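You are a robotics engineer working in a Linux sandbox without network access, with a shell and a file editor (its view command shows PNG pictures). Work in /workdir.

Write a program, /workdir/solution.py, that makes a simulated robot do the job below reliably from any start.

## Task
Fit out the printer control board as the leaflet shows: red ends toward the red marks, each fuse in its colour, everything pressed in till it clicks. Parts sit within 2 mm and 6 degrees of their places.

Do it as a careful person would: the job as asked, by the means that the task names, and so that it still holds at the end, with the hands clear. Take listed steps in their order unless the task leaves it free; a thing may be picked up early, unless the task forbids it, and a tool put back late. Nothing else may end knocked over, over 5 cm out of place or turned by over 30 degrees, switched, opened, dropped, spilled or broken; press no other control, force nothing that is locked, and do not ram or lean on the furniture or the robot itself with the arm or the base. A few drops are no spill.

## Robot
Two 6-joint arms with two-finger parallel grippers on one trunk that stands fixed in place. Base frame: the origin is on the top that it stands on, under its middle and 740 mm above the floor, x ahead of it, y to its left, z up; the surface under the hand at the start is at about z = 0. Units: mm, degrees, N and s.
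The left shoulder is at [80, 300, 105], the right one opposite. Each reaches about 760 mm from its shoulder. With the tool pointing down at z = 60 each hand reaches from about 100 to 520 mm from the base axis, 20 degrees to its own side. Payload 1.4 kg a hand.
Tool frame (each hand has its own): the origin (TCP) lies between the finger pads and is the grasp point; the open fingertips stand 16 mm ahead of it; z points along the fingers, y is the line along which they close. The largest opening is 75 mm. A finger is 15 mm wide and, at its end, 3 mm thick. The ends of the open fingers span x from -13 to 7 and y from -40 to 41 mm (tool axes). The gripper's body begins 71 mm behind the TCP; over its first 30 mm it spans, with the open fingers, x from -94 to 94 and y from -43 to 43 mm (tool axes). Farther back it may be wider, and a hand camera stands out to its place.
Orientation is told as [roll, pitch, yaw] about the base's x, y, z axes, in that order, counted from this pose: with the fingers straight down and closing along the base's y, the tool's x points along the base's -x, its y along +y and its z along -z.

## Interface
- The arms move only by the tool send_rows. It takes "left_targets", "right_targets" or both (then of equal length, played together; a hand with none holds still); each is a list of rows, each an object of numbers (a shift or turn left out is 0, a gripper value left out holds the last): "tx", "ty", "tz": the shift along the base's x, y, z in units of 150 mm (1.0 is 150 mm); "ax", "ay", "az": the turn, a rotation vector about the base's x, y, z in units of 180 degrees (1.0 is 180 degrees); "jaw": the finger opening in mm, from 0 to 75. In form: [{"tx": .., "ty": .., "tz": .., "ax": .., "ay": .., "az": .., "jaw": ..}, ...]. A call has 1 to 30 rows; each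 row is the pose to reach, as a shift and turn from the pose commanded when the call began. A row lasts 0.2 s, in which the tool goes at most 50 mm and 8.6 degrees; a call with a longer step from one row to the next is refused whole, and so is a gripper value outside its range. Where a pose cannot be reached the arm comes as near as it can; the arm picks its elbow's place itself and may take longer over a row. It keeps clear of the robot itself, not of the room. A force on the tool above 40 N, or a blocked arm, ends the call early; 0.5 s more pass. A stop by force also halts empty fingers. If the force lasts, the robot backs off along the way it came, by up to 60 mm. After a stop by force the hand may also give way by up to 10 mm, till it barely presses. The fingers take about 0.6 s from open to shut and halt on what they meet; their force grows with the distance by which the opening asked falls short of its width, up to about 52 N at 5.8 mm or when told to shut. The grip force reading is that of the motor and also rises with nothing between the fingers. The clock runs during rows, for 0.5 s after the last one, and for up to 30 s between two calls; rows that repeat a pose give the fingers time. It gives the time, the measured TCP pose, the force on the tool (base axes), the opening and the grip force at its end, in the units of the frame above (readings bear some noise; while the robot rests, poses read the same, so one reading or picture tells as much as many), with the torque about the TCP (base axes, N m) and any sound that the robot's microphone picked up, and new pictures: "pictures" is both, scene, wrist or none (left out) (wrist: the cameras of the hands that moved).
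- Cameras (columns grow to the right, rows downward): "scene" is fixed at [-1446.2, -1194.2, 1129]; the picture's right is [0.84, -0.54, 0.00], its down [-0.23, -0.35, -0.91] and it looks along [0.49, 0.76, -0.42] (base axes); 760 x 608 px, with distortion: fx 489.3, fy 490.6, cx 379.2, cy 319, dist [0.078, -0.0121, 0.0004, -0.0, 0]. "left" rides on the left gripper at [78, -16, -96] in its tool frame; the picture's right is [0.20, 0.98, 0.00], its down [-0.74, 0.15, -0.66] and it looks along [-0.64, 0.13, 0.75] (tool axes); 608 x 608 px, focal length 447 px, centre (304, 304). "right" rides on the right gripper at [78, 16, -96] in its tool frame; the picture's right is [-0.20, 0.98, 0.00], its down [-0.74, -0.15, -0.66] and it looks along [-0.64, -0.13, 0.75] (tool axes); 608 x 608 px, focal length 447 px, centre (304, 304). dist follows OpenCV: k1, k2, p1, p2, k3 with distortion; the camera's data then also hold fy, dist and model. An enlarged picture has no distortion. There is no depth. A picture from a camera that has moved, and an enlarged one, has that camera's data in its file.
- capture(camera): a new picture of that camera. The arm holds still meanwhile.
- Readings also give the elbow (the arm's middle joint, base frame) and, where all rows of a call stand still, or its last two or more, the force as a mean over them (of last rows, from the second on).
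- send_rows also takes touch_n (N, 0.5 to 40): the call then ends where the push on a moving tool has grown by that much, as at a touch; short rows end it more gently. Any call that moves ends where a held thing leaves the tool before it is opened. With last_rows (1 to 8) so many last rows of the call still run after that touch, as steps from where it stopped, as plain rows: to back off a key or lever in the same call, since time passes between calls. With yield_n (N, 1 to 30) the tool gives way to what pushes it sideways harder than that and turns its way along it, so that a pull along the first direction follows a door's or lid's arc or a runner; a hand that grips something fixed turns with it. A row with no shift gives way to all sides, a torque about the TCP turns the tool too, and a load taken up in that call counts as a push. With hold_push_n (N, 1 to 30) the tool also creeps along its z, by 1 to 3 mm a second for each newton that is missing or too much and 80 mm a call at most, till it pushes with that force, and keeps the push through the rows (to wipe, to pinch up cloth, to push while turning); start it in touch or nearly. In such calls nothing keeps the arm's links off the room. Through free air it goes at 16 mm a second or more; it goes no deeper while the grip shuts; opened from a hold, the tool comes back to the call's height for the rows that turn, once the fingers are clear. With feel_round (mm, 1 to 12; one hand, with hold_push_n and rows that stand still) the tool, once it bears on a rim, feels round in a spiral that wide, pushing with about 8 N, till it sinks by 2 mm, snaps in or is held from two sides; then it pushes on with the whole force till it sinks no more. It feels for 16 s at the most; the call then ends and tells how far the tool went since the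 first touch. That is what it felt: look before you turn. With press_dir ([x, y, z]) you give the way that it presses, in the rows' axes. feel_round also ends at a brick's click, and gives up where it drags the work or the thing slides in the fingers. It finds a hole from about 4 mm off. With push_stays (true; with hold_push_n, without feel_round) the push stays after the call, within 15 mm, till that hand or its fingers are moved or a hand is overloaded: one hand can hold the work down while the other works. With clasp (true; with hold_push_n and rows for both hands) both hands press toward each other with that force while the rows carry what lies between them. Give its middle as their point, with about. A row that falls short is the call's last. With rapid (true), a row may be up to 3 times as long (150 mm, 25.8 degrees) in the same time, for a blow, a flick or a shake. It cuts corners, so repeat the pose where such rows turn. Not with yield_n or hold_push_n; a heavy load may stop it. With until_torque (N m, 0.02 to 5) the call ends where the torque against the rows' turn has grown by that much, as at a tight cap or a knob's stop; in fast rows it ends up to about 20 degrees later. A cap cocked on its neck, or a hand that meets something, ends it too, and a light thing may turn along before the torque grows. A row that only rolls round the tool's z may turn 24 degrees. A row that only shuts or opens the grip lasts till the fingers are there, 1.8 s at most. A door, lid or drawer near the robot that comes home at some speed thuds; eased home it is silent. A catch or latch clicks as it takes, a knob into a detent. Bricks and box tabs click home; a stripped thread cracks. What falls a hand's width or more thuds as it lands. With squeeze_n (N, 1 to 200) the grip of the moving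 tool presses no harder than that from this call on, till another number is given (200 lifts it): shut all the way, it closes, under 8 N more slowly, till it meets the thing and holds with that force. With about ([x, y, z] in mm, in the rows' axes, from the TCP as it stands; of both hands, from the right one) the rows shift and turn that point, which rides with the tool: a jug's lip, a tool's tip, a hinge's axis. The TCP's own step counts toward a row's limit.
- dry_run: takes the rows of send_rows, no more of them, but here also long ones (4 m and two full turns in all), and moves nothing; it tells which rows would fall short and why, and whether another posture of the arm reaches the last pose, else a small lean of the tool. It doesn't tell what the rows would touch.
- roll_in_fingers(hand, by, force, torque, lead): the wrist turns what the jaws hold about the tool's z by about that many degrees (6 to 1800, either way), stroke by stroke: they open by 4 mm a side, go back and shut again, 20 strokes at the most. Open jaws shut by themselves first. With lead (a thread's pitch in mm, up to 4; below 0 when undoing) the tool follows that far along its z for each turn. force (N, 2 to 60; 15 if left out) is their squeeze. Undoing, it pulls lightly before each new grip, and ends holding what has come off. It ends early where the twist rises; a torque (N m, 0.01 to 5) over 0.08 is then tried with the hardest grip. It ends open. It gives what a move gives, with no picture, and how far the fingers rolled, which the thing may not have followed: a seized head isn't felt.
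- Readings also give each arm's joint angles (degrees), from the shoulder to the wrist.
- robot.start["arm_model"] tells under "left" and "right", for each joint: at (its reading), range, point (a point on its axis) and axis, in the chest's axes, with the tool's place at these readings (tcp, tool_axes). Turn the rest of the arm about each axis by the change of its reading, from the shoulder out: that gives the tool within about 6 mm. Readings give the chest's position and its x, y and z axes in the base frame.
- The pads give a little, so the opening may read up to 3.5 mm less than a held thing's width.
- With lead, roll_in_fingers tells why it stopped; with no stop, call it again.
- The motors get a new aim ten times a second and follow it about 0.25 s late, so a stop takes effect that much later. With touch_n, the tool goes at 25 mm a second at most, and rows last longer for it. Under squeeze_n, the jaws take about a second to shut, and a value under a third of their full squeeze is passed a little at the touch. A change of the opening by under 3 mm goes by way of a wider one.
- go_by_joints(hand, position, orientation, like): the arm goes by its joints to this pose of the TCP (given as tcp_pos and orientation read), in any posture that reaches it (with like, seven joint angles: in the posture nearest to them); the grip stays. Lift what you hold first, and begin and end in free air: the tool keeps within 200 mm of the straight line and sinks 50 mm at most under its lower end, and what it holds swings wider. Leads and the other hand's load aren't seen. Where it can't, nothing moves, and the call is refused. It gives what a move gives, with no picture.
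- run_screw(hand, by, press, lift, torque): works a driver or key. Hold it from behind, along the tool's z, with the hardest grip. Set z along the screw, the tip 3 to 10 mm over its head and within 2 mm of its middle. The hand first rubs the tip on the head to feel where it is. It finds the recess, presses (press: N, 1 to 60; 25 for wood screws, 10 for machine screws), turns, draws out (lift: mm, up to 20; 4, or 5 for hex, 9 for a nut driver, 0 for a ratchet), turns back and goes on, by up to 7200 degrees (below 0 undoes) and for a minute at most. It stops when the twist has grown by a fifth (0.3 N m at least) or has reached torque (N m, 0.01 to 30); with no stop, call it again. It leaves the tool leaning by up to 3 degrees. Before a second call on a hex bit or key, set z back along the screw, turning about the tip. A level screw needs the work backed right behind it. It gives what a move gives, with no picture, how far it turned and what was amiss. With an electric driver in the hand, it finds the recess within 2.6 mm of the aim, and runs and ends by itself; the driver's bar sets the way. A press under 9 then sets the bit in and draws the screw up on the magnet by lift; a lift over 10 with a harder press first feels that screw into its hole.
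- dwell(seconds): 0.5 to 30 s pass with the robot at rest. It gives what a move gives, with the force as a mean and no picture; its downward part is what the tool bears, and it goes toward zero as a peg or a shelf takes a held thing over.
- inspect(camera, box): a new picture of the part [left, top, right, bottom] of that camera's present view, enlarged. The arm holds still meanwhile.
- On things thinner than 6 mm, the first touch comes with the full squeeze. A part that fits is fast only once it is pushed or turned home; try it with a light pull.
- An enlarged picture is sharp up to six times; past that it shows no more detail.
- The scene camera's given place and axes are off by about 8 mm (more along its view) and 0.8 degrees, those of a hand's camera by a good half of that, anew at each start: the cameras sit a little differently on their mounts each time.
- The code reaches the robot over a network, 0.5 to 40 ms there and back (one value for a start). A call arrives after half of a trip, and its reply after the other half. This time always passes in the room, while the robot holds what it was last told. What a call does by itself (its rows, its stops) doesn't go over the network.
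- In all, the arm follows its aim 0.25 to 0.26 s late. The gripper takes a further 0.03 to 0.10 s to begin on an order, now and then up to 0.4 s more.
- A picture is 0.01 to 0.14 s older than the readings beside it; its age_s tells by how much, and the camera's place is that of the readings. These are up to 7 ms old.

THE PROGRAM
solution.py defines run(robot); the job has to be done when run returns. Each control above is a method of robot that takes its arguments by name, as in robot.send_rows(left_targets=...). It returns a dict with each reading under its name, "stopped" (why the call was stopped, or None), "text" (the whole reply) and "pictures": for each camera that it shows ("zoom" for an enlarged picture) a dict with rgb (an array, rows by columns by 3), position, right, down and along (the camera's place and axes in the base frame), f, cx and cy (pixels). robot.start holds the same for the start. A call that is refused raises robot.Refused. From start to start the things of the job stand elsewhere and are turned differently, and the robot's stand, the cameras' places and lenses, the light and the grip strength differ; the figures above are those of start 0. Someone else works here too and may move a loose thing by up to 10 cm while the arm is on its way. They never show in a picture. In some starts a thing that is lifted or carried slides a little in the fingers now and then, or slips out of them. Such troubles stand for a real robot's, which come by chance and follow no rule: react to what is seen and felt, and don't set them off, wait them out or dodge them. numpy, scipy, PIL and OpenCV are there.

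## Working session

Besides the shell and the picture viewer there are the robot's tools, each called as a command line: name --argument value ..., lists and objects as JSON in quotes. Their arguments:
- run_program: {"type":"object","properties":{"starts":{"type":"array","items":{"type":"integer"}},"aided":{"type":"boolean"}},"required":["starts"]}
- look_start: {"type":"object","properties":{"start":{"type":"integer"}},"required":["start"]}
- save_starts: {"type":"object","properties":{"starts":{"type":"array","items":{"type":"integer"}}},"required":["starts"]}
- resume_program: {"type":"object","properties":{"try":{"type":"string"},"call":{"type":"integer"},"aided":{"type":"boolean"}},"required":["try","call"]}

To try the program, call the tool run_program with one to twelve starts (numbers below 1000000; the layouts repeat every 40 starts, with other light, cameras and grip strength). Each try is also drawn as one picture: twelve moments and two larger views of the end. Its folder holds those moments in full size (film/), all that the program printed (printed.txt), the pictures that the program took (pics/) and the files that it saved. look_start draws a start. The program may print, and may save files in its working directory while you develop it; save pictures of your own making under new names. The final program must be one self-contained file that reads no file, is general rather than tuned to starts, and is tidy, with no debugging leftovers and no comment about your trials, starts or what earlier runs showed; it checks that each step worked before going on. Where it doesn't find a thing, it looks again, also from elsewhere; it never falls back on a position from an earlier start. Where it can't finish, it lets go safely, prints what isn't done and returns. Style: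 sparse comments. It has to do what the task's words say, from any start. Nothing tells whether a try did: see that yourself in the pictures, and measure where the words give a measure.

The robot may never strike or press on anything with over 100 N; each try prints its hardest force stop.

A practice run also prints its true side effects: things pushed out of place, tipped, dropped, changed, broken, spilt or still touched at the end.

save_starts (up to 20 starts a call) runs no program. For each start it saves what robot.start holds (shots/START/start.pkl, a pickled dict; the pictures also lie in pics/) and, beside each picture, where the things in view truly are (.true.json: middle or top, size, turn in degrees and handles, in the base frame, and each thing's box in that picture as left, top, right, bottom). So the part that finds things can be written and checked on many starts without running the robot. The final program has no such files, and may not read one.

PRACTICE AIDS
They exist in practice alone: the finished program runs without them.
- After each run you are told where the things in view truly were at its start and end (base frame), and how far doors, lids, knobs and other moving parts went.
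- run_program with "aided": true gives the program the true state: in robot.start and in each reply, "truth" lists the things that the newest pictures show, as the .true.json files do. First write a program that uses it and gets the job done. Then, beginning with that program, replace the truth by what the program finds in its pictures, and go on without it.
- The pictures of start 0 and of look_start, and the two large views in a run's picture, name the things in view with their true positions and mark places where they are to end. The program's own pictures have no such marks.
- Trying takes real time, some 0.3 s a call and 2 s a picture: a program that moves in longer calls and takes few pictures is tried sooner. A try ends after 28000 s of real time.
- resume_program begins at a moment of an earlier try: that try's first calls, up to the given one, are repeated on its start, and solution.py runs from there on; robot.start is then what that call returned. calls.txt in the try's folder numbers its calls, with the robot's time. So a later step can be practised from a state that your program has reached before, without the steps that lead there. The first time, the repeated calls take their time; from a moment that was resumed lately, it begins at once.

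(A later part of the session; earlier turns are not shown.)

```bash
cd /workdir && ls -la . src dev runs && cat src/a_geom.py src/b_fit.py
```

```text
.:
total 100
drwxr-xr-x  8 agent agent  4096 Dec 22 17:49 .
drwxr-xr-x 22 root  root   4096 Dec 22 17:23 ..
-rw-r--r--  1 agent agent 30986 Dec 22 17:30 alltruth.txt
drwxr-xr-x  2 agent agent  4096 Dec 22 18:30 dev
drwxr-xr-x  2 agent agent  4096 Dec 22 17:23 pics
drwxr-xr-x 39 agent agent  4096 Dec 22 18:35 runs
drwxr-xr-x 42 agent agent  4096 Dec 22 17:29 shots
-rw-r--r--  1 agent agent 34689 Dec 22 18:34 solution.py
drwxr-xr-x  2 agent agent  4096 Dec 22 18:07 src
drwxr-xr-x  3 agent agent  4096 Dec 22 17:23 start0

dev:
total 112
drwxr-xr-x 2 agent agent 4096 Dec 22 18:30 .
drwxr-xr-x 8 agent agent 4096 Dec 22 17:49 ..
-rw-r--r-- 1 agent agent 1594 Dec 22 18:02 an_err.py
-rw-r--r-- 1 agent agent 2162 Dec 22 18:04 an_err2.py
-rw-r--r-- 1 agent agent 1564 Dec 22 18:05 an_err3.py
-rw-r--r-- 1 agent agent 2186 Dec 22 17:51 cal_board.py
-rw-r--r-- 1 agent agent 3171 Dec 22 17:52 cal_finger.py
-rw-r--r-- 1 agent agent 4318 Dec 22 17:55 cal_finger2.py
-rw-r--r-- 1 agent agent 3526 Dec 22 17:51 cal_parts.py
-rw-r--r-- 1 agent agent 1901 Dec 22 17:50 calib.py
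-rw-r--r-- 1 agent agent 2768 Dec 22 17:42 geo_run.py
-rw-r--r-- 1 agent agent 1581 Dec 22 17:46 geo_run2.py
-rw-r--r-- 1 agent agent 2095 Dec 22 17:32 kin.py
-rw-r--r-- 1 agent agent  752 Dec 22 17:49 lib.py
-rwxr-xr-x 1 agent agent  170 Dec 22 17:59 mk.sh
-rw-r--r-- 1 agent agent  791 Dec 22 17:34 mont.py
-rw-r--r-- 1 agent agent 4900 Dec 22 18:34 r_base.py
-rw-r--r-- 1 agent agent 2244 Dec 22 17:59 r_err.py
-rw-r--r-- 1 agent agent  864 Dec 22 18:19 r_fric.py
-rw-r--r-- 1 agent agent 2777 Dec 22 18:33 r_ho.py
-rw-r--r-- 1 agent agent 4978 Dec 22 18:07 r_mech.py
-rw-r--r-- 1 agent agent 1975 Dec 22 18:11 r_tol.py
-rw-r--r-- 1 agent agent  739 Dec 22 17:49 rect.py
-rw-r--r-- 1 agent agent 1049 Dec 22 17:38 sv.py
-rw-r--r-- 1 agent agent 1412 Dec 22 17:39 sv2.py

runs:
total 156
drwxr-xr-x 39 agent agent 4096 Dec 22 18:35 .
drwxr-xr-x  8 agent agent 4096 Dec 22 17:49 ..
drwxr-xr-x  3 agent agent 4096 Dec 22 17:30 003_start1
drwxr-xr-x  4 agent agent 4096 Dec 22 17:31 004_start0
drwxr-xr-x  4 agent agent 4096 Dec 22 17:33 005_start0
drwxr-xr-x  4 agent agent 4096 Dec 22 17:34 006_start0
drwxr-xr-x  4 agent agent 4096 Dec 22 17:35 007_start0
drwxr-xr-x  4 agent agent 4096 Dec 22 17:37 008_start0
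drwxr-xr-x  4 agent agent 4096 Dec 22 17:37 008_start1
drwxr-xr-x  4 agent agent 4096 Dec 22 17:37 008_start2
drwxr-xr-x  4 agent agent 4096 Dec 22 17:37 008_start3
drwxr-xr-x  4 agent agent 4096 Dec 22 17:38 009_start4
drwxr-xr-x  4 agent agent 4096 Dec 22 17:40 010_start4
drwxr-xr-x  4 agent agent 4096 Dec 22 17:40 010_start9
drwxr-xr-x  4 agent agent 4096 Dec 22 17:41 011_start0
drwxr-xr-x  4 agent agent 4096 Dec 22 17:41 011_start1
drwxr-xr-x  4 agent agent 4096 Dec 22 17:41 011_start10
drwxr-xr-x  4 agent agent 4096 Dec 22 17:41 011_start11
drwxr-xr-x  4 agent agent 4096 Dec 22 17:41 011_start12
drwxr-xr-x  4 agent agent 4096 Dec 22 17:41 011_start13
drwxr-xr-x  4 agent agent 4096 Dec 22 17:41 011_start2
drwxr-xr-x  4 agent agent 4096 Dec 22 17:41 011_start3
drwxr-xr-x  4 agent agent 4096 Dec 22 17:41 011_start5
drwxr-xr-x  4 agent agent 4096 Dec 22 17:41 011_start6
drwxr-xr-x  4 agent agent 4096 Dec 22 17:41 011_start7
drwxr-xr-x  4 agent agent 4096 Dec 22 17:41 011_start8
drwxr-xr-x  4 agent agent 4096 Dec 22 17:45 012_start0
drwxr-xr-x  4 agent agent 4096 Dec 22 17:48 013_start0
drwxr-xr-x  4 agent agent 4096 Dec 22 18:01 014_start0
drwxr-xr-x  4 agent agent 4096 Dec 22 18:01 014_start12
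drwxr-xr-x  4 agent agent 4096 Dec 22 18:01 014_start3
drwxr-xr-x  4 agent agent 4096 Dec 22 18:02 014_start9
drwxr-xr-x  4 agent agent 4096 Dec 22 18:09 015_start0
drwxr-xr-x  4 agent agent 4096 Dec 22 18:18 016_start0
drwxr-xr-x  4 agent agent 4096 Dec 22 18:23 017_start0
drwxr-xr-x  4 agent agent 4096 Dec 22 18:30 018_start0
drwxr-xr-x  4 agent agent 4096 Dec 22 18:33 019_start0
drwxr-xr-x  4 agent agent 4096 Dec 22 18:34 020_start0
drwxr-xr-x  4 agent agent 4096 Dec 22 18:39 021_start0

src:
total 44
drwxr-xr-x 2 agent agent  4096 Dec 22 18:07 .
drwxr-xr-x 8 agent agent  4096 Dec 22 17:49 ..
-rw-r--r-- 1 agent agent  1810 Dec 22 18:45 a_geom.py
-rw-r--r-- 1 agent agent 12056 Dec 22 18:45 b_fit.py
-rw-r--r-- 1 agent agent  2553 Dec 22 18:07 c_parts.py
-rw-r--r-- 1 agent agent  5214 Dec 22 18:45 d_kin.py
-rw-r--r-- 1 agent agent  7014 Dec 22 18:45 e_arm.py
import itertools
import re
from functools import cached_property, lru_cache

import cv2
import numpy as np
from scipy.optimize import least_squares
from scipy.spatial.transform import Rotation

X, Y, Z = np.eye(3)
DOWN = np.diag([-1.0, 1.0, -1.0])


# ---------------------------------------------------------------- geometry

def unit(v):
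    return v / (np.linalg.norm(v, axis=-1, keepdims=True) + 1e-12)


def rot(v):
    """Rotation matrix of a rotation vector in degrees."""
    return cv2.Rodrigues(np.radians(np.asarray(v, float)))[0]


def rotvec(R):
    return Rotation.from_matrix(R).as_rotvec(degrees=True)


def angle(a, b):
    return float(np.degrees(np.arccos(np.clip(unit(a) @ unit(b), -1, 1))))


def turn_onto(a, b):
    axis = np.cross(a, b)
    if np.linalg.norm(axis) < 1e-6:
        axis = np.cross(a, X if abs(a[0]) < 0.9 else Y)
    return rot(unit(axis) * angle(a, b))


def pose(R=np.eye(3), p=(0, 0, 0)):
    T = np.eye(4)
    T[:3, :3], T[:3, 3] = R, p
    return T


def inv(T):
    return pose(T[:3, :3].T, -T[:3, :3].T @ T[:3, 3])


def apply(T, points):
    return np.asarray(points, float) @ T[:3, :3].T + T[:3, 3]


def shifted(T, d):
    return pose(T[:3, :3], T[:3, 3] + d)


def turned(T, R, about):
    return pose(R @ T[:3, :3], about + R @ (T[:3, 3] - about))


def gap(A, B):
    """Distance (mm) and angle (degrees) between two poses."""
    return (float(np.linalg.norm(A[:3, 3] - B[:3, 3])),
            float(np.linalg.norm(rotvec(A[:3, :3] @ B[:3, :3].T))))


def blend(A, B, s):
    return pose(rot(s * rotvec(B[:3, :3] @ A[:3, :3].T)) @ A[:3, :3], A[:3, 3] + s * (B[:3, 3] - A[:3, 3]))


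def frame(x, y, z):
    u, _, vt = np.linalg.svd(np.array([x, y, z], float).T)
    return u @ vt


def heading(T):
    return float(np.degrees(np.arctan2(T[1, 0], T[0, 0])))


# ---------------------------------------------------------------- fitting box models to pictures

NONE, RED, BLUE, GREEN, TEAL, DARK, PALE, GOLD, PINK = range(9)
SIGNS = np.array(list(itertools.product((-1.0, 1.0), repeat=3)))


def box(colour, size, z0, x=0.0, y=0.0, bevel=0.0):
    return (x, y, z0 + size[2] / 2, size[0] / 2, size[1] / 2, size[2] / 2, colour, bevel)


class Shape:
    """A rigid thing made of coloured boxes, with sample points along its edges."""

    def __init__(self, boxes, step):
        self.boxes = b = np.array(boxes, float)
        self.mid, self.half, self.colour = b[:, :3], b[:, 3:6], b[:, 6].astype(int)
        self.corners = self.mid[:, None] + self.half[:, None] * SIGNS
        self.low, self.high = self.corners.min((0, 1)), self.corners.max((0, 1))
        self.centre = (self.low + self.high) / 2
        self.radius = float(np.linalg.norm(self.corners - self.centre, axis=2).max())
        rows = []
        for k, (mid, half) in enumerate(zip(self.mid, self.half)):
            for a in range(3):
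                n = max(int(2 * half[a] / step - 0.3), 0)
                e, e1, e2 = np.roll(np.eye(3), -a, 0)
                for s1, s2, i in itertools.product((-1, 1), (-1, 1), range(n)):
                    p = mid + half * (s1 * e1 + s2 * e2 + e * (2 * (i + 1) / (n + 1) - 1))
                    rows.append([*p, *e, *(s1 * e1), *(s2 * e2), k, b[k, 7]])
        rows = np.array(rows)
        self.point, self.along, self.n1, self.n2 = (rows[:, i:i + 3] for i in (0, 3, 6, 9))
        self.owner, self.bevel = rows[:, 12].astype(int), rows[:, 13]

    def cast(self, eye, points):
        """First box, face and distance on the rays from eye through points."""
        d = unit(points - eye).astype(np.float32).T
        d[d == 0] = 1e-9
        mid = (self.mid - eye).astype(np.float32).T[:, None] / d[..., None]
        half = self.half.astype(np.float32).T[:, None] / np.abs(d)[..., None]
        near = mid - half
        t = near.max(0)
        t[(t > (mid + half).min(0)) | (t < 0)] = np.inf
        first, n = t.argmin(1), np.arange(len(points))
        return np.where(np.isfinite(t[n, first]), first, -1), near[:, n, first].argmax(0), t[n, first]

    def edges(self, T, pic):
        """The edge samples in view when T poses the shape in the camera: place, axes and both colours."""
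        eye = inv(T)[:3, 3]
        v = eye - self.point
        f1, f2 = (v * self.n1).sum(1) > 0, (v * self.n2).sum(1) > 0
        i = np.flatnonzero((f1 | f2) & pic.sees(pic.project(apply(T, self.point))))
        v, outline, diagonal = v[i], (f1 ^ f2)[i], self.n1[i] + self.n2[i]
        out = unit(np.cross(self.along[i], v))
        out *= np.sign((out * diagonal).sum(1) + 1e-9)[:, None]
        dist = np.linalg.norm(v, axis=1)
        b_in, f_in, t_in = self.cast(eye, self.point[i] - 0.12 * out)
        b_out, f_out, t_out = self.cast(eye, self.point[i] + 0.12 * out)
        c_in, c_out = self.colour[b_in], np.where(b_out < 0, NONE, self.colour[b_out])
        ok = (b_in == self.owner[i]) & (np.abs(t_in - dist) < 1.0) & (t_out > dist - 1.0)
        ok &= ~((c_in == c_out) & (f_in == f_out) & (t_out < dist + 1.0)) & (c_in != NONE)
        points = self.point[i] + self.bevel[i, None] * (np.where(outline[:, None], out, diagonal * 0.707) - diagonal)
        return [a[ok] for a in (points, self.along[i], out, c_in, c_out)]

    def draw(self, T, project, size):
        """Picture of the shape's colours when T poses it in the camera."""
        image = np.zeros((size, size), np.uint8)
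        uv = np.round(project(apply(T, self.corners)) * 16).clip(-1e6, 1e6).astype(np.int32)
        d = inv(T)[:3, 3] - self.mid
        between = self.mid[:, None] - self.mid[None]
        apart = np.abs(between) > self.half[:, None] + self.half[None] - 0.15
        ahead = np.sign(between) * np.sign(d)[None] * (np.abs(d) > self.half)[None] > 0
        covers = (apart & ahead).any(2) & ~(apart & ~ahead & ahead.transpose(1, 0, 2)).any(2)
        covers &= ~covers.T
        below = covers.sum(1) - ranks(np.linalg.norm(d, axis=1))
        for _ in self.mid:
            k = int(below.argmin())
            below -= covers[:, k]
            below[k] = np.inf
            cv2.fillConvexPoly(image, cv2.convexHull(uv[k]), int(self.colour[k]) or PINK + 1, 8, 4)
        return image


def ranks(values):
    return np.argsort(np.argsort(values)) / len(values)


def ramp(x, a, b):
    return np.clip((x - a) / (b - a), 0, 1)


def colour_maps(rgb):
    """How well each pixel fits each colour, from 0 to 255."""
    h, s, v = cv2.split(cv2.cvtColor(rgb / 255, cv2.COLOR_RGB2HSV))
    lit = ramp(v * s, 0.04, 0.10)

    def hue(mid, width, pale, rich):
        off = np.abs(h - mid)
        return ramp(np.minimum(off, 360 - off), width + 8, width) * ramp(s, pale, rich) * lit

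    maps = {NONE: 0 * h, RED: hue(2, 10, 0.45, 0.60), BLUE: hue(228, 19, 0.30, 0.50), GREEN: hue(132, 28, 0.18, 0.33),
            TEAL: hue(187, 16, 0.20, 0.36), GOLD: hue(36, 14, 0.45, 0.60)}
    maps[PINK] = hue(342, 16, 0.12, 0.20) * (1 - maps[RED])
    plain = 1 - np.max(list(maps.values()), 0)
    maps[DARK], maps[PALE] = ramp(v, 0.42, 0.28) * plain, ramp(v, 0.25, 0.40) * plain
    return np.array([(255 * maps[c]).astype(np.uint8) for c in sorted(maps)])


def sample(image, uv):
    uv = uv.astype(np.float32)
    return cv2.remap(image, uv[..., 0], uv[..., 1], cv2.INTER_LINEAR, borderMode=cv2.BORDER_REPLICATE)


def match_edges(edges, T, pic, reach, fine):
    """Search across each edge for its place in the picture: by colour, or finely by contrast too."""
    if not fine:
        edges = [a[edges[3] != edges[4]] for a in edges]
    points, along, out, c_in, c_out = edges
    if len(points) < 8:
        return None
    uv = pic.project(apply(T, points))
    along = unit(pic.project(apply(T, points + 0.1 * along)) - uv)
    normal = along[:, ::-1] * [1, -1]
    normal *= np.sign(((pic.project(apply(T, points + 0.1 * out)) - uv) * normal).sum(1))[:, None]
    n, w = 8, 3
    pitch = max(reach / n, 0.4 if fine else 0.6)
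    line = uv[:, None] + (np.arange(-n - w, n + w + 1) * pitch)[:, None] * normal[:, None]
    line = line.clip(0, pic.size - 1)
    stack = pic.maps.reshape(-1, pic.size)
    p_in, p_out = (sample(stack, line + c[:, None, None] * [0, pic.size]) / 255 for c in (c_in, c_out))
    p_out = np.where((c_out == NONE)[:, None], 1 - p_in, p_out)

    def sides(a):
        c = np.cumsum(np.concatenate([a[:, :1] * 0, a], 1), 1)
        return (c[:, w:-w - 1] - c[:, :-2 * w - 1]) / w, (c[:, 2 * w + 1:] - c[:, w + 1:-w]) / w

    before, after = sides(p_in - p_out)
    curve = score = (before - after) / 2
    if fine:
        rgb = sum(sample(pic.smooth, line + k * along[:, None]) for k in (-1.5, 0, 1.5)) / 3
        k, end = max(1, int(round(0.8 / pitch))), line.shape[1] - w
        curve = np.linalg.norm(rgb[:, w + k:end + k] - rgb[:, w - k:end - k], axis=2)
        likely = np.where((c_in == c_out)[:, None], 0.5 * np.minimum(*sides(p_in)), ramp(score, -0.05, 0.25))
        metal = (c_in == PALE) & (c_out == NONE)
        likely[metal] = np.maximum(likely[metal], 0.5)
        peak = np.zeros(curve.shape, bool)
        peak[:, 1:-1] = (curve[:, 1:-1] >= curve[:, :-2]) & (curve[:, 1:-1] > curve[:, 2:])
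        score = peak * likely * curve / (curve + 25) * (curve > 6)
    rows = np.arange(len(points))
    best = (score * (1 - 0.5 * (np.arange(-n, n + 1) / n) ** 2))[:, 1:-1].argmax(1) + 1
    a, b, c = (curve[rows, best + k] for k in (-1, 0, 1))
    offset = (best - n + np.clip(0.5 * (c - a) / np.maximum(2 * b - a - c, 1e-6), -0.5, 0.5)) * pitch
    weight = score[rows, best]
    return points, normal, uv + offset[:, None] * normal, weight * (weight > (0.08 if fine else 0.2)), c_in != c_out


def offset(T, other, centre):
    """Shift of the centre and turn that lead from T to other, in T's axes."""
    d = inv(T) @ other
    return np.r_[apply(d, centre) - centre, rotvec(d[:3, :3])]


def fit(shape, T, pics, reaches, prior, spread):
    """Refine a shape's pose in pictures; prior and spread are the pose expected and its covariance.

    Edges are sought within each of the reaches (mm), the last two times finely. Gives the pose,
    its covariance, and the share of the edges that were found."""
    found, known = 0.0, np.linalg.inv(spread)
    info = known
    for step, reach in enumerate(reaches):
        left = len(reaches) - step
        if step == 0 or left in (2, 4):
            edges = [shape.edges(pic.back @ T, pic) for pic in pics]
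        matches = []
        for pic, seen in zip(pics, edges):
            local = pic.back @ T
            pixels = max(reach * pic.f / max(apply(local, shape.centre)[2], 60.0), 2.5)
            match = match_edges(seen, local, pic, pixels, left <= 2)
            if match:
                matches.append((pic, pic.back, pixels, *match))
        if not matches:
            return T, spread, 0.0
        for cut in (0.8, 0.5, 0.35, 0.3):
            info, pull, hits, total = known.copy(), known @ offset(T, prior, shape.centre), 0, 5
            for pic, back, pixels, points, normal, target, weight, strong in matches:
                local = back @ T
                p = apply(local, points)
                r = ((target - pic.project(p)) * normal).sum(1)
                g = np.c_[normal, -(normal * p[:, :2]).sum(1) / p[:, 2]] * (pic.f / p[:, 2:]) @ local[:3, :3]
                J = np.c_[g, np.radians(np.cross(points - shape.centre, g))]
                w = weight / (1 + (r / (cut * pixels)) ** 2) ** 2 / (0.5 + (0.3 * pixels) ** 2) * 0.25
                info += J.T @ (J * w[:, None])
                pull += J.T @ (w * r)
                hits += ((weight > 0) & (np.abs(r) < 0.45 * pixels) & strong).sum()
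                total += strong.sum()
            found, x = hits / total, np.linalg.solve(info, pull)
            T = T @ shifted(turned(np.eye(4), rot(x[3:]), shape.centre), x[:3])
    return T, np.linalg.inv(info), found


class Patch:
    """A shrunken part of a picture round a point, in which poses of a shape are scored by their colours."""
    GAIN = {RED: 2.0, BLUE: 1.5, GREEN: 1.0, TEAL: 1.0, DARK: 0.7, PALE: 0.15, GOLD: 0.5}

    def __init__(self, pic, shape, point, slack):
        self.pic, self.shape, self.back, self.T = pic, shape, pic.back, pic.T
        p = apply(self.back, point)
        self.middle = pic.project(p)
        self.side = 56 if shape.radius < 50 else 130
        reach = shape.radius * (1.1 if shape.radius < 50 else 1.35)
        self.scale = self.side / (2 * reach * pic.f / max(p[2], 60))
        self.slack = int(np.ceil(slack * self.side / (2 * reach)))
        size = self.side + 2 * self.slack
        M = np.c_[np.eye(2) * self.scale, (size - 1) / 2 - self.middle * self.scale]

        def shrink(a):
            blur = 2 * int(0.5 / self.scale) + 1
            return cv2.warpAffine(cv2.blur(a, (blur, blur)), M, (size, size)).astype(np.float32) / 255

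        self.seen = shrink(255 * (pic.hidden == 0).astype(np.uint8))
        self.gain = {c: (shrink(pic.maps[c]) * (self.GAIN[c] + 0.8) - 0.8) * self.seen
                     for c in set(shape.colour) & set(self.GAIN)}

    def slide(self, T):
        """Best shift of the posed shape across the view: score, share of the best possible score, pose."""
        pic, side = self.pic, self.side
        image = self.shape.draw(self.back @ T, lambda p: (pic.project(p) - self.middle) * self.scale + (side - 1) / 2,
                                side)
        masks = {c: (image == c).astype(np.float32) for c in self.gain}
        total = sum(cv2.matchTemplate(self.gain[c], masks[c], cv2.TM_CCORR) for c in masks)
        v, u = np.unravel_index(total.argmax(), total.shape)
        most = sum(self.GAIN[c] * (self.seen[v:v + side, u:u + side] * masks[c]).sum() for c in masks)
        R = turn_onto(pic.ray(self.middle), pic.ray(self.middle + (np.array([u, v]) - self.slack) / self.scale))
        return float(total[v, u]), float(total[v, u] / (most + 1.0)), self.T @ pose(R) @ self.back @ T
```

```bash
cd /workdir && cat src/c_parts.py src/d_kin.py src/e_arm.py
```

```text
# ---------------------------------------------------------------- the board and its parts
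# A part's origin lies under the middle of its pins, its red end toward +y. The board's lies on the table.

PCB = 39.6
SIDES = (-1, 1)


def pins(x, z0=0.0, height=6.0):
    return [box(GOLD, (0.6, 0.6, height), z0, s * x, (k - 3.5) * 2.54) for s in SIDES for k in range(8)]


def driver_boxes():
    return ([box(PALE, (15.3, 17.0, 1.6), 8.4, y=-1.65), box(RED, (15.5, 3.5, 1.8), 8.3, y=8.6, bevel=0.1),
             box(RED, (9.0, 3.6, 5.4), 10.0, y=8.6, bevel=0.4), box(BLUE, (10.3, 14.0, 3.2), 10.0, y=-1.0, bevel=0.1)]
            + [box(BLUE, (0.95, 14.0, 8.8), 13.2, k * 2.34, -1.0, 0.15) for k in range(-2, 3)]
            + [box(DARK, (2.4, 20.2, 2.4), 6.0, s * 6.35) for s in SIDES] + pins(6.35))


def fuse_boxes(colour):
    return ([box(colour, (5.0, 19.1, 2.0), 17.0, bevel=0.4), box(colour, (3.9, 18.9, 10.5), 6.5, bevel=0.5)]
            + [box(PALE, (0.8, 5.15, 6.5), 0.0, y=s * 4.65) for s in SIDES])


def terminal_boxes():
    return ([box(GREEN, (20.3, 13.0, 15.0), 8.0, bevel=0.6), box(GREEN, (19.7, 7.6, 8.0), 0.0, bevel=0.3)]
            + [box(DARK, (3.2, 13.1, 4.0), 12.0, (k - 1.5) * 5.08) for k in range(4)]
            + [box(PALE, (3.1, 3.1, 0.1), 23.0, (k - 1.5) * 5.08) for k in range(4)])


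def module_boxes():
    return ([box(DARK, (22.4, 23.4, 1.6), 8.4, y=-1.7), box(RED, (22.6, 3.5, 1.8), 8.3, y=11.75),
             box(PALE, (13.2, 18.0, 4.6), 10.0, y=-2.0, bevel=0.5)]
            + [box(DARK, (2.5, 20.3, 2.4), 6.0, s * 9.0) for s in SIDES] + pins(9.0))


def bridge_boxes():
    return ([box(TEAL, (206, 44, 4), 30, bevel=0.2)]
            + [box(TEAL, (14, 44, 30), 0, s * 96, bevel=0.2) for s in SIDES]
            + [box(DARK, (40, 40, 10), 34, s * 40, bevel=1.5) for s in SIDES])


def board_boxes():
    boxes = [box(GREEN, (210, 104, 1.6), PCB - 1.6), box(DARK, (14, 14, 1.6), PCB, 11, -7),
             box(RED, (8.1, 22.1, 8.5), PCB, -78, -27, 0.2), box(BLUE, (8.1, 22.1, 8.5), PCB, -46, -27, 0.2)]
    for x, y, half, mark, ahead in [(k * 33, 22, 6.35, 18, 16.5) for k in range(-2, 3)] + [(74, -26, 9, 22, 18.6)]:
        boxes += [box(DARK, (5.2, 23.2, 8.5), PCB, x + s * half, y, 0.1) for s in SIDES]
        boxes += [box(RED, (mark, 5.6, 0.1), PCB, x, y + ahead)]
    boxes += [box(GREEN, (24.5, 12.5, 8.5), PCB, x, -30, 0.2) for x in (-8, 31)]
    boxes += [box(GOLD, (6, 6, 13), PCB, s * 96, 22, 2.9) for s in SIDES]
    return boxes + [box(NONE, (6, 6, 7), PCB, (k - 1.5) * 33, 45) for k in range(4)]


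# ---------------------------------------------------------------- arm and gripper

LOW = np.array([-148.0, -88, 2, -88, 2, -118])
HIGH = np.array([173.0, 118, 175, 88, 178, 118])
PLAY = np.array([0.06, 0.15, 0.06, 0.2, 0.27, 0.3])  # how far each joint trails its command
AHEAD = np.array([[0.0, 0, 1], [0, 1, 0], [-1, 0, 0]])
UPPER, FORE, WRIST, HAND = 264.0, np.array([245.05, 0, 60.05]), 74.0, np.array([166.3, 0, -44.0])
# Cross-sections of a finger in tool axes: z, least and greatest x, inner and outer face.
FINGER = np.array([[16, -5, 4.4, 0, 1.2], [14.5, -7.6, 6.1, 0, 2.5], [-10.4, -29.4, 5.2, 0.55, 7.6],
                   [-25, -38.9, 5.6, 1.8, 13.3], [-45, -43.5, 4.9, 3, 22.3], [-54, -63, 5, 3.5, 25],
                   [-62, -95, 5, 3.5, 26]])


def spin(axis, degrees):
    a = np.radians(degrees)
    R = np.zeros(np.shape(a) + (3, 3))
    i, j = (axis + 1) % 3, (axis + 2) % 3
    R[..., axis, axis] = 1
    R[..., i, i] = R[..., j, j] = np.cos(a)
    R[..., j, i], R[..., i, j] = np.sin(a), -np.sin(a)
    return R


def links(side, q):
    """Tool poses and the places of shoulder, elbow and both wrist joints, for rows of joint angles."""
    q = np.moveaxis(np.asarray(q, float), -1, 0)
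    base = spin(2, -side * q[0])
    shoulder = np.array([60.0, 300.0 * side, 105.1]) + base @ (20 * X)
    elbow = shoulder + base @ spin(1, q[1]) @ (UPPER * Z)
    wrist = elbow + base @ spin(1, q[1] + q[2] - 90) @ FORE
    R = base @ spin(1, q[1] + q[2] + q[3] - 90)
    knuckle = wrist + R @ (WRIST * X)
    R = R @ spin(2, side * (q[4] - 90)) @ spin(0, -side * q[5])
    T = np.zeros(R.shape[:-2] + (4, 4))
    T[..., :3, :3], T[..., :3, 3], T[..., 3, 3] = R @ AHEAD, knuckle + R @ HAND, 1
    return T, np.stack([shoulder, elbow, wrist, knuckle], -2)


def joints(side, T):
    """Joint angles for tool poses, and how many degrees they stay inside their ranges."""
    R = T[..., :3, :3] @ AHEAD.T
    w = T[..., :3, 3] - R @ HAND - [60.0, 300.0 * side, 105.1]
    turn = np.degrees(np.arctan2(w[..., 1], w[..., 0]))
    M = spin(2, -turn) @ R
    pitch = np.arctan2(-M[..., 2, 0], M[..., 0, 0])
    r = np.hypot(w[..., 0], w[..., 1]) - 20 - WRIST * np.cos(pitch)
    z = w[..., 2] + WRIST * np.sin(pitch)
    fore = np.linalg.norm(FORE)
    stretch = (r * r + z * z - UPPER ** 2 - fore ** 2) / (2 * UPPER * fore)
    bend = np.arccos(np.clip(stretch, -1, 1))
    q2 = np.degrees(np.arctan2(r, z) - np.arctan2(fore * np.sin(bend), UPPER + fore * np.cos(bend)))
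    q3 = np.degrees(bend + np.arctan2(FORE[2], FORE[0]))
    q = np.stack([-side * turn, q2, q3, np.degrees(pitch) + 90 - q2 - q3,
                  90 + side * np.degrees(np.arcsin(np.clip(M[..., 1, 0], -1, 1))),
                  -side * np.degrees(np.arctan2(-M[..., 1, 2], M[..., 1, 1]))], -1)
    return q, np.minimum(np.minimum(q - LOW, HIGH - q).min(-1), np.degrees(bend) - 15)


def finger_outlines(pic, tool, opening, sections=FINGER):
    """Convex outlines in the picture that together cover both fingers of a tool posed in the camera."""
    outlines = []
    for s in SIDES:
        corners = [[[x, s * (opening / 2 + y), z] for x in (x0, x1) for y in (inner, outer)]
                   for z, x0, x1, inner, outer in sections]
        uv = pic.project(apply(tool, corners)).astype(np.float32)
        outlines += [cv2.convexHull(uv[k:k + 2].reshape(-1, 2))[:, 0] for k in range(len(uv) - 1)]
    return outlines


def find_mount(pics, mount, opening):
    """The camera's true pose in the tool frame, from the outline of the dark, open fingers."""
    light = cv2.GaussianBlur(np.max([p.rgb.max(2) for p in pics], 0).astype(np.float32), (0, 0), 0.7)
    level = cv2.threshold(light.astype(np.uint8), 0, 1, cv2.THRESH_OTSU)[0]
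    dark = cv2.morphologyEx((light < 0.85 * level).astype(np.uint8), cv2.MORPH_OPEN, np.ones((3, 3)))
    edge = np.vstack([c[:, 0] for c in cv2.findContours(dark, cv2.RETR_LIST, cv2.CHAIN_APPROX_NONE)[0]])
    edge = edge[(edge[:, 1] > 150) & (edge[:, 1] < 380) & (edge[:, 0] > 8) & (edge[:, 0] < 600)][::2]
    slope = np.dstack([cv2.Sobel(light, cv2.CV_32F, 1, 0), cv2.Sobel(light, cv2.CV_32F, 0, 1)])
    across, ts = unit(slope[edge[:, 1], edge[:, 0]]), np.arange(-3, 3.1, 0.25)
    w = np.linalg.norm(sample(slope, edge[:, None] + ts[:, None] * across[:, None]), axis=2) ** 4 + 1e-9
    edge = edge + across * (w @ ts / w.sum(1))[:, None]

    def misfit(shift, points=edge):
        outside = []
        for outline in finger_outlines(pics[0], inv(shifted(mount, shift)), opening, FINGER[:5]):
            normal = unit(np.roll(outline, -1, 0) - outline)[:, ::-1] * [1, -1]
            outside.append((points @ normal.T - (outline * normal).sum(1)).max(1))
        return np.min(outside, 0)

    shift = min(np.array(list(itertools.product(range(-15, 16, 5), range(-8, 9, 4), range(-18, 19, 6))), float),
                key=lambda t: np.minimum(np.abs(misfit(t, edge[::5])), 8).sum())
    for scale in (5, 2, 0.7):
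        shift = least_squares(misfit, shift, loss="cauchy", f_scale=scale,
                              jac=lambda t: np.array([misfit(t + 0.02 * e) - misfit(t) for e in np.eye(3)]).T / 0.02).x
    return shifted(mount, shift), int((np.abs(misfit(shift)) < 1.5).sum())


class Picture:
    """A hand camera's picture. Its pose follows the arm's calibration."""

    def __init__(self, data, arm):
        self.rgb, self.size = np.ascontiguousarray(data["rgb"]), len(data["rgb"])
        self.f, self.c = float(data["f"]), np.array([data["cx"], data["cy"]], float) - 0.5
        self.arm, self.angles, self.opening = arm, arm.angles, arm.opening

    @property
    def T(self):
        return self.arm.placed(tuple(self.angles))[0]

    @property
    def back(self):
        return self.arm.placed(tuple(self.angles))[1]

    @cached_property
    def smooth(self):
        return cv2.GaussianBlur(self.rgb.astype(np.float32), (0, 0), 0.7)

    @cached_property
    def maps(self):
        return colour_maps(self.smooth)

    @cached_property
    def hidden(self):
        mask = np.zeros((self.size, self.size), np.uint8)
        for outline in finger_outlines(self, inv(self.arm.mount), self.opening):
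            cv2.fillConvexPoly(mask, outline.clip(-1e5, 1e5).round().astype(np.int32), 1)
        mask[max(0, int(self.c[1] + 0.32 * self.f)):] = 1
        return grow(mask, 1 + self.f / 400)

    def trim(self):
        """Free what can be computed again."""
        for name in ("smooth", "maps", "hidden"):
            self.__dict__.pop(name, None)

    def project(self, points):
        return self.f * points[..., :2] / np.maximum(points[..., 2:], 1.0) + self.c

    def pixel(self, points):
        return self.project(apply(self.back, points))

    def ray(self, uv):
        uv = np.asarray(uv, float)
        return unit(np.concatenate([(uv - self.c) / self.f, np.ones(uv.shape[:-1] + (1,))], -1))

    def point(self, uv, z):
        """Where the rays through pixels come down to a height."""
        d = self.ray(uv) @ self.T[:3, :3].T
        return self.T[:3, 3] + d * (z - self.T[2, 3]) / np.minimum(d[..., 2:], -0.05)

    def sees(self, uv, border=3):
        ok = ((uv > border) & (uv < self.size - 1 - border)).all(-1)
        at = uv[ok].round().astype(int)
        ok[ok] = self.hidden[at[:, 1], at[:, 0]] == 0
        return ok

    def drawing(self, shape, T):
        return shape.draw(self.back @ T, self.project, self.size)

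    def hide(self, shape, T):
        self.hidden |= grow(self.drawing(shape, T) > 0, 1 + self.f / 400)


def grow(mask, radius):
    return cv2.dilate(mask.astype(np.uint8), np.ones((2 * int(radius) + 1,) * 2))


class Arm:
    """One arm with its camera. Poses are true ones: the readings with the joints' offsets added."""

    def __init__(self, robot, name):
        self.robot, self.name, self.side = robot, name, 1 if name == "left" else -1
        self.base = np.array([60.0, 300.0 * self.side, 0.0])
        self.lag = np.zeros(6)
        self.held, self.grip, self.clicked = None, None, False
        self.read(robot.start)
        camera = robot.start["pictures"][name]
        self.seat = inv(self.reading) @ pose(frame(camera["right"], camera["down"], camera["along"]), camera["position"])
        self.adjust(np.zeros(9))

    def adjust(self, errors):
        """Take on six joint offsets and the camera's turn on its seat."""
        self.errors, self.offsets, self.mount = errors, errors[:6], self.seat @ pose(rot(errors[6:]))

        @lru_cache(64)
        def placed(angles):
            T = links(self.side, angles + self.offsets)[0] @ self.mount
            return T, inv(T)

        self.placed = placed

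    def read(self, reply):
        R = Rotation.from_euler("xyz", reply[self.name + "_orientation"], degrees=True).as_matrix() @ DOWN
        self.reading = pose(R, reply[self.name + "_tcp_pos"])
        self.angles = joints(self.side, self.reading)[0]
        self.force = np.array(reply[self.name + "_ft_force"], float)
        self.opening = float(reply[self.name + "_grip_width"])
        self.stopped = reply.get("stopped")
        self.clicked |= bool(re.search(r"heard:.*(snap|click)", reply.get("text", "")))

    @property
    def T(self):
        return self.tool(self.angles)

    def tool(self, q):
        return links(self.side, q + self.offsets)[0]

    def solve(self, T):
        """Joint readings for tool poses, and how many degrees they stay inside their ranges."""
        q = joints(self.side, T)[0] - self.offsets
        return q, np.minimum(np.minimum(q - LOW, HIGH - q).min(-1), q[..., 2] - 27)

    def play(self, path, jaw=None, **options):
        """Send readings to reach, one a row. Tells whether they all ran."""
        origin = self.reading
        for first in range(0, len(path), 30):
            rows = []
            for T in path[first:first + 30]:
                values = np.r_[(T[:3, 3] - origin[:3, 3]) / 150, rotvec(T[:3, :3] @ origin[:3, :3].T) / 180]
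                rows.append(dict(zip(("tx", "ty", "tz", "ax", "ay", "az"), values.tolist())))
                if jaw is not None:
                    rows[-1]["jaw"] = float(np.clip(jaw, 0, 75))
            self.read(self.robot.send_rows(**{self.name + "_targets": rows}, **options))
            if self.stopped:
                self.lag = np.zeros(6)
                return False
            origin = T
        self.lag = np.clip(self.lag + joints(self.side, origin)[0] - self.angles, -PLAY, PLAY)
        return True

    def line(self, goal, step=25.0, **options):
        """Move the tool straight to a pose, allowing for the joints' friction."""
        q = self.solve(goal)[0]
        q = q + ramp(np.abs(q - self.angles), 0.03, 0.15) * (np.sign(q - self.angles) * PLAY - self.lag)
        goal = links(self.side, q.clip(LOW + 0.3, HIGH - 0.3))[0]
        far, turn = gap(self.reading, goal)
        n = int(max(far / step, turn / 6)) + 1
        return self.play([blend(self.reading, goal, (k + 1) / n) for k in range(n)], **options)

    def swing(self, stops, **options):
        """Move through rows of joint readings."""
        path, q, s = [], self.angles, np.linspace(0, 1, 41)
        for goal in stops:
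            fine = links(self.side, q + s[:, None] * (goal - q))[0]
            rows = np.cumsum([0] + [max(far / 40, turn / 7.5, 1e-6) for far, turn in map(gap, fine, fine[1:])])
            marks = np.interp(np.linspace(0, rows[-1], int(rows[-1]) + 2)[1:], rows, s)
            path += list(links(self.side, q + marks[:, None] * (goal - q))[0])
            q = goal
        return self.play(path, **options)

    def jaws(self, opening):
        return self.play([self.reading], jaw=opening)

    def look(self):
        return Picture(self.robot.capture(camera=self.name)["pictures"][self.name], self)

    def zoom(self, point, radius):
        """An enlarged picture of what lies within a radius of a point."""
        p = apply(inv(self.T @ self.mount), point)
        half = int(np.clip(447 * radius / max(p[2], 1), 51, 304))
        u, v = np.clip(304 + 447 * p[:2] / max(p[2], 1), half, 608 - half).astype(int).tolist()
        reply = self.robot.inspect(camera=self.name, box=[u - half, v - half, u + half, v + half])
        return Picture(reply["pictures"]["zoom"], self)
```

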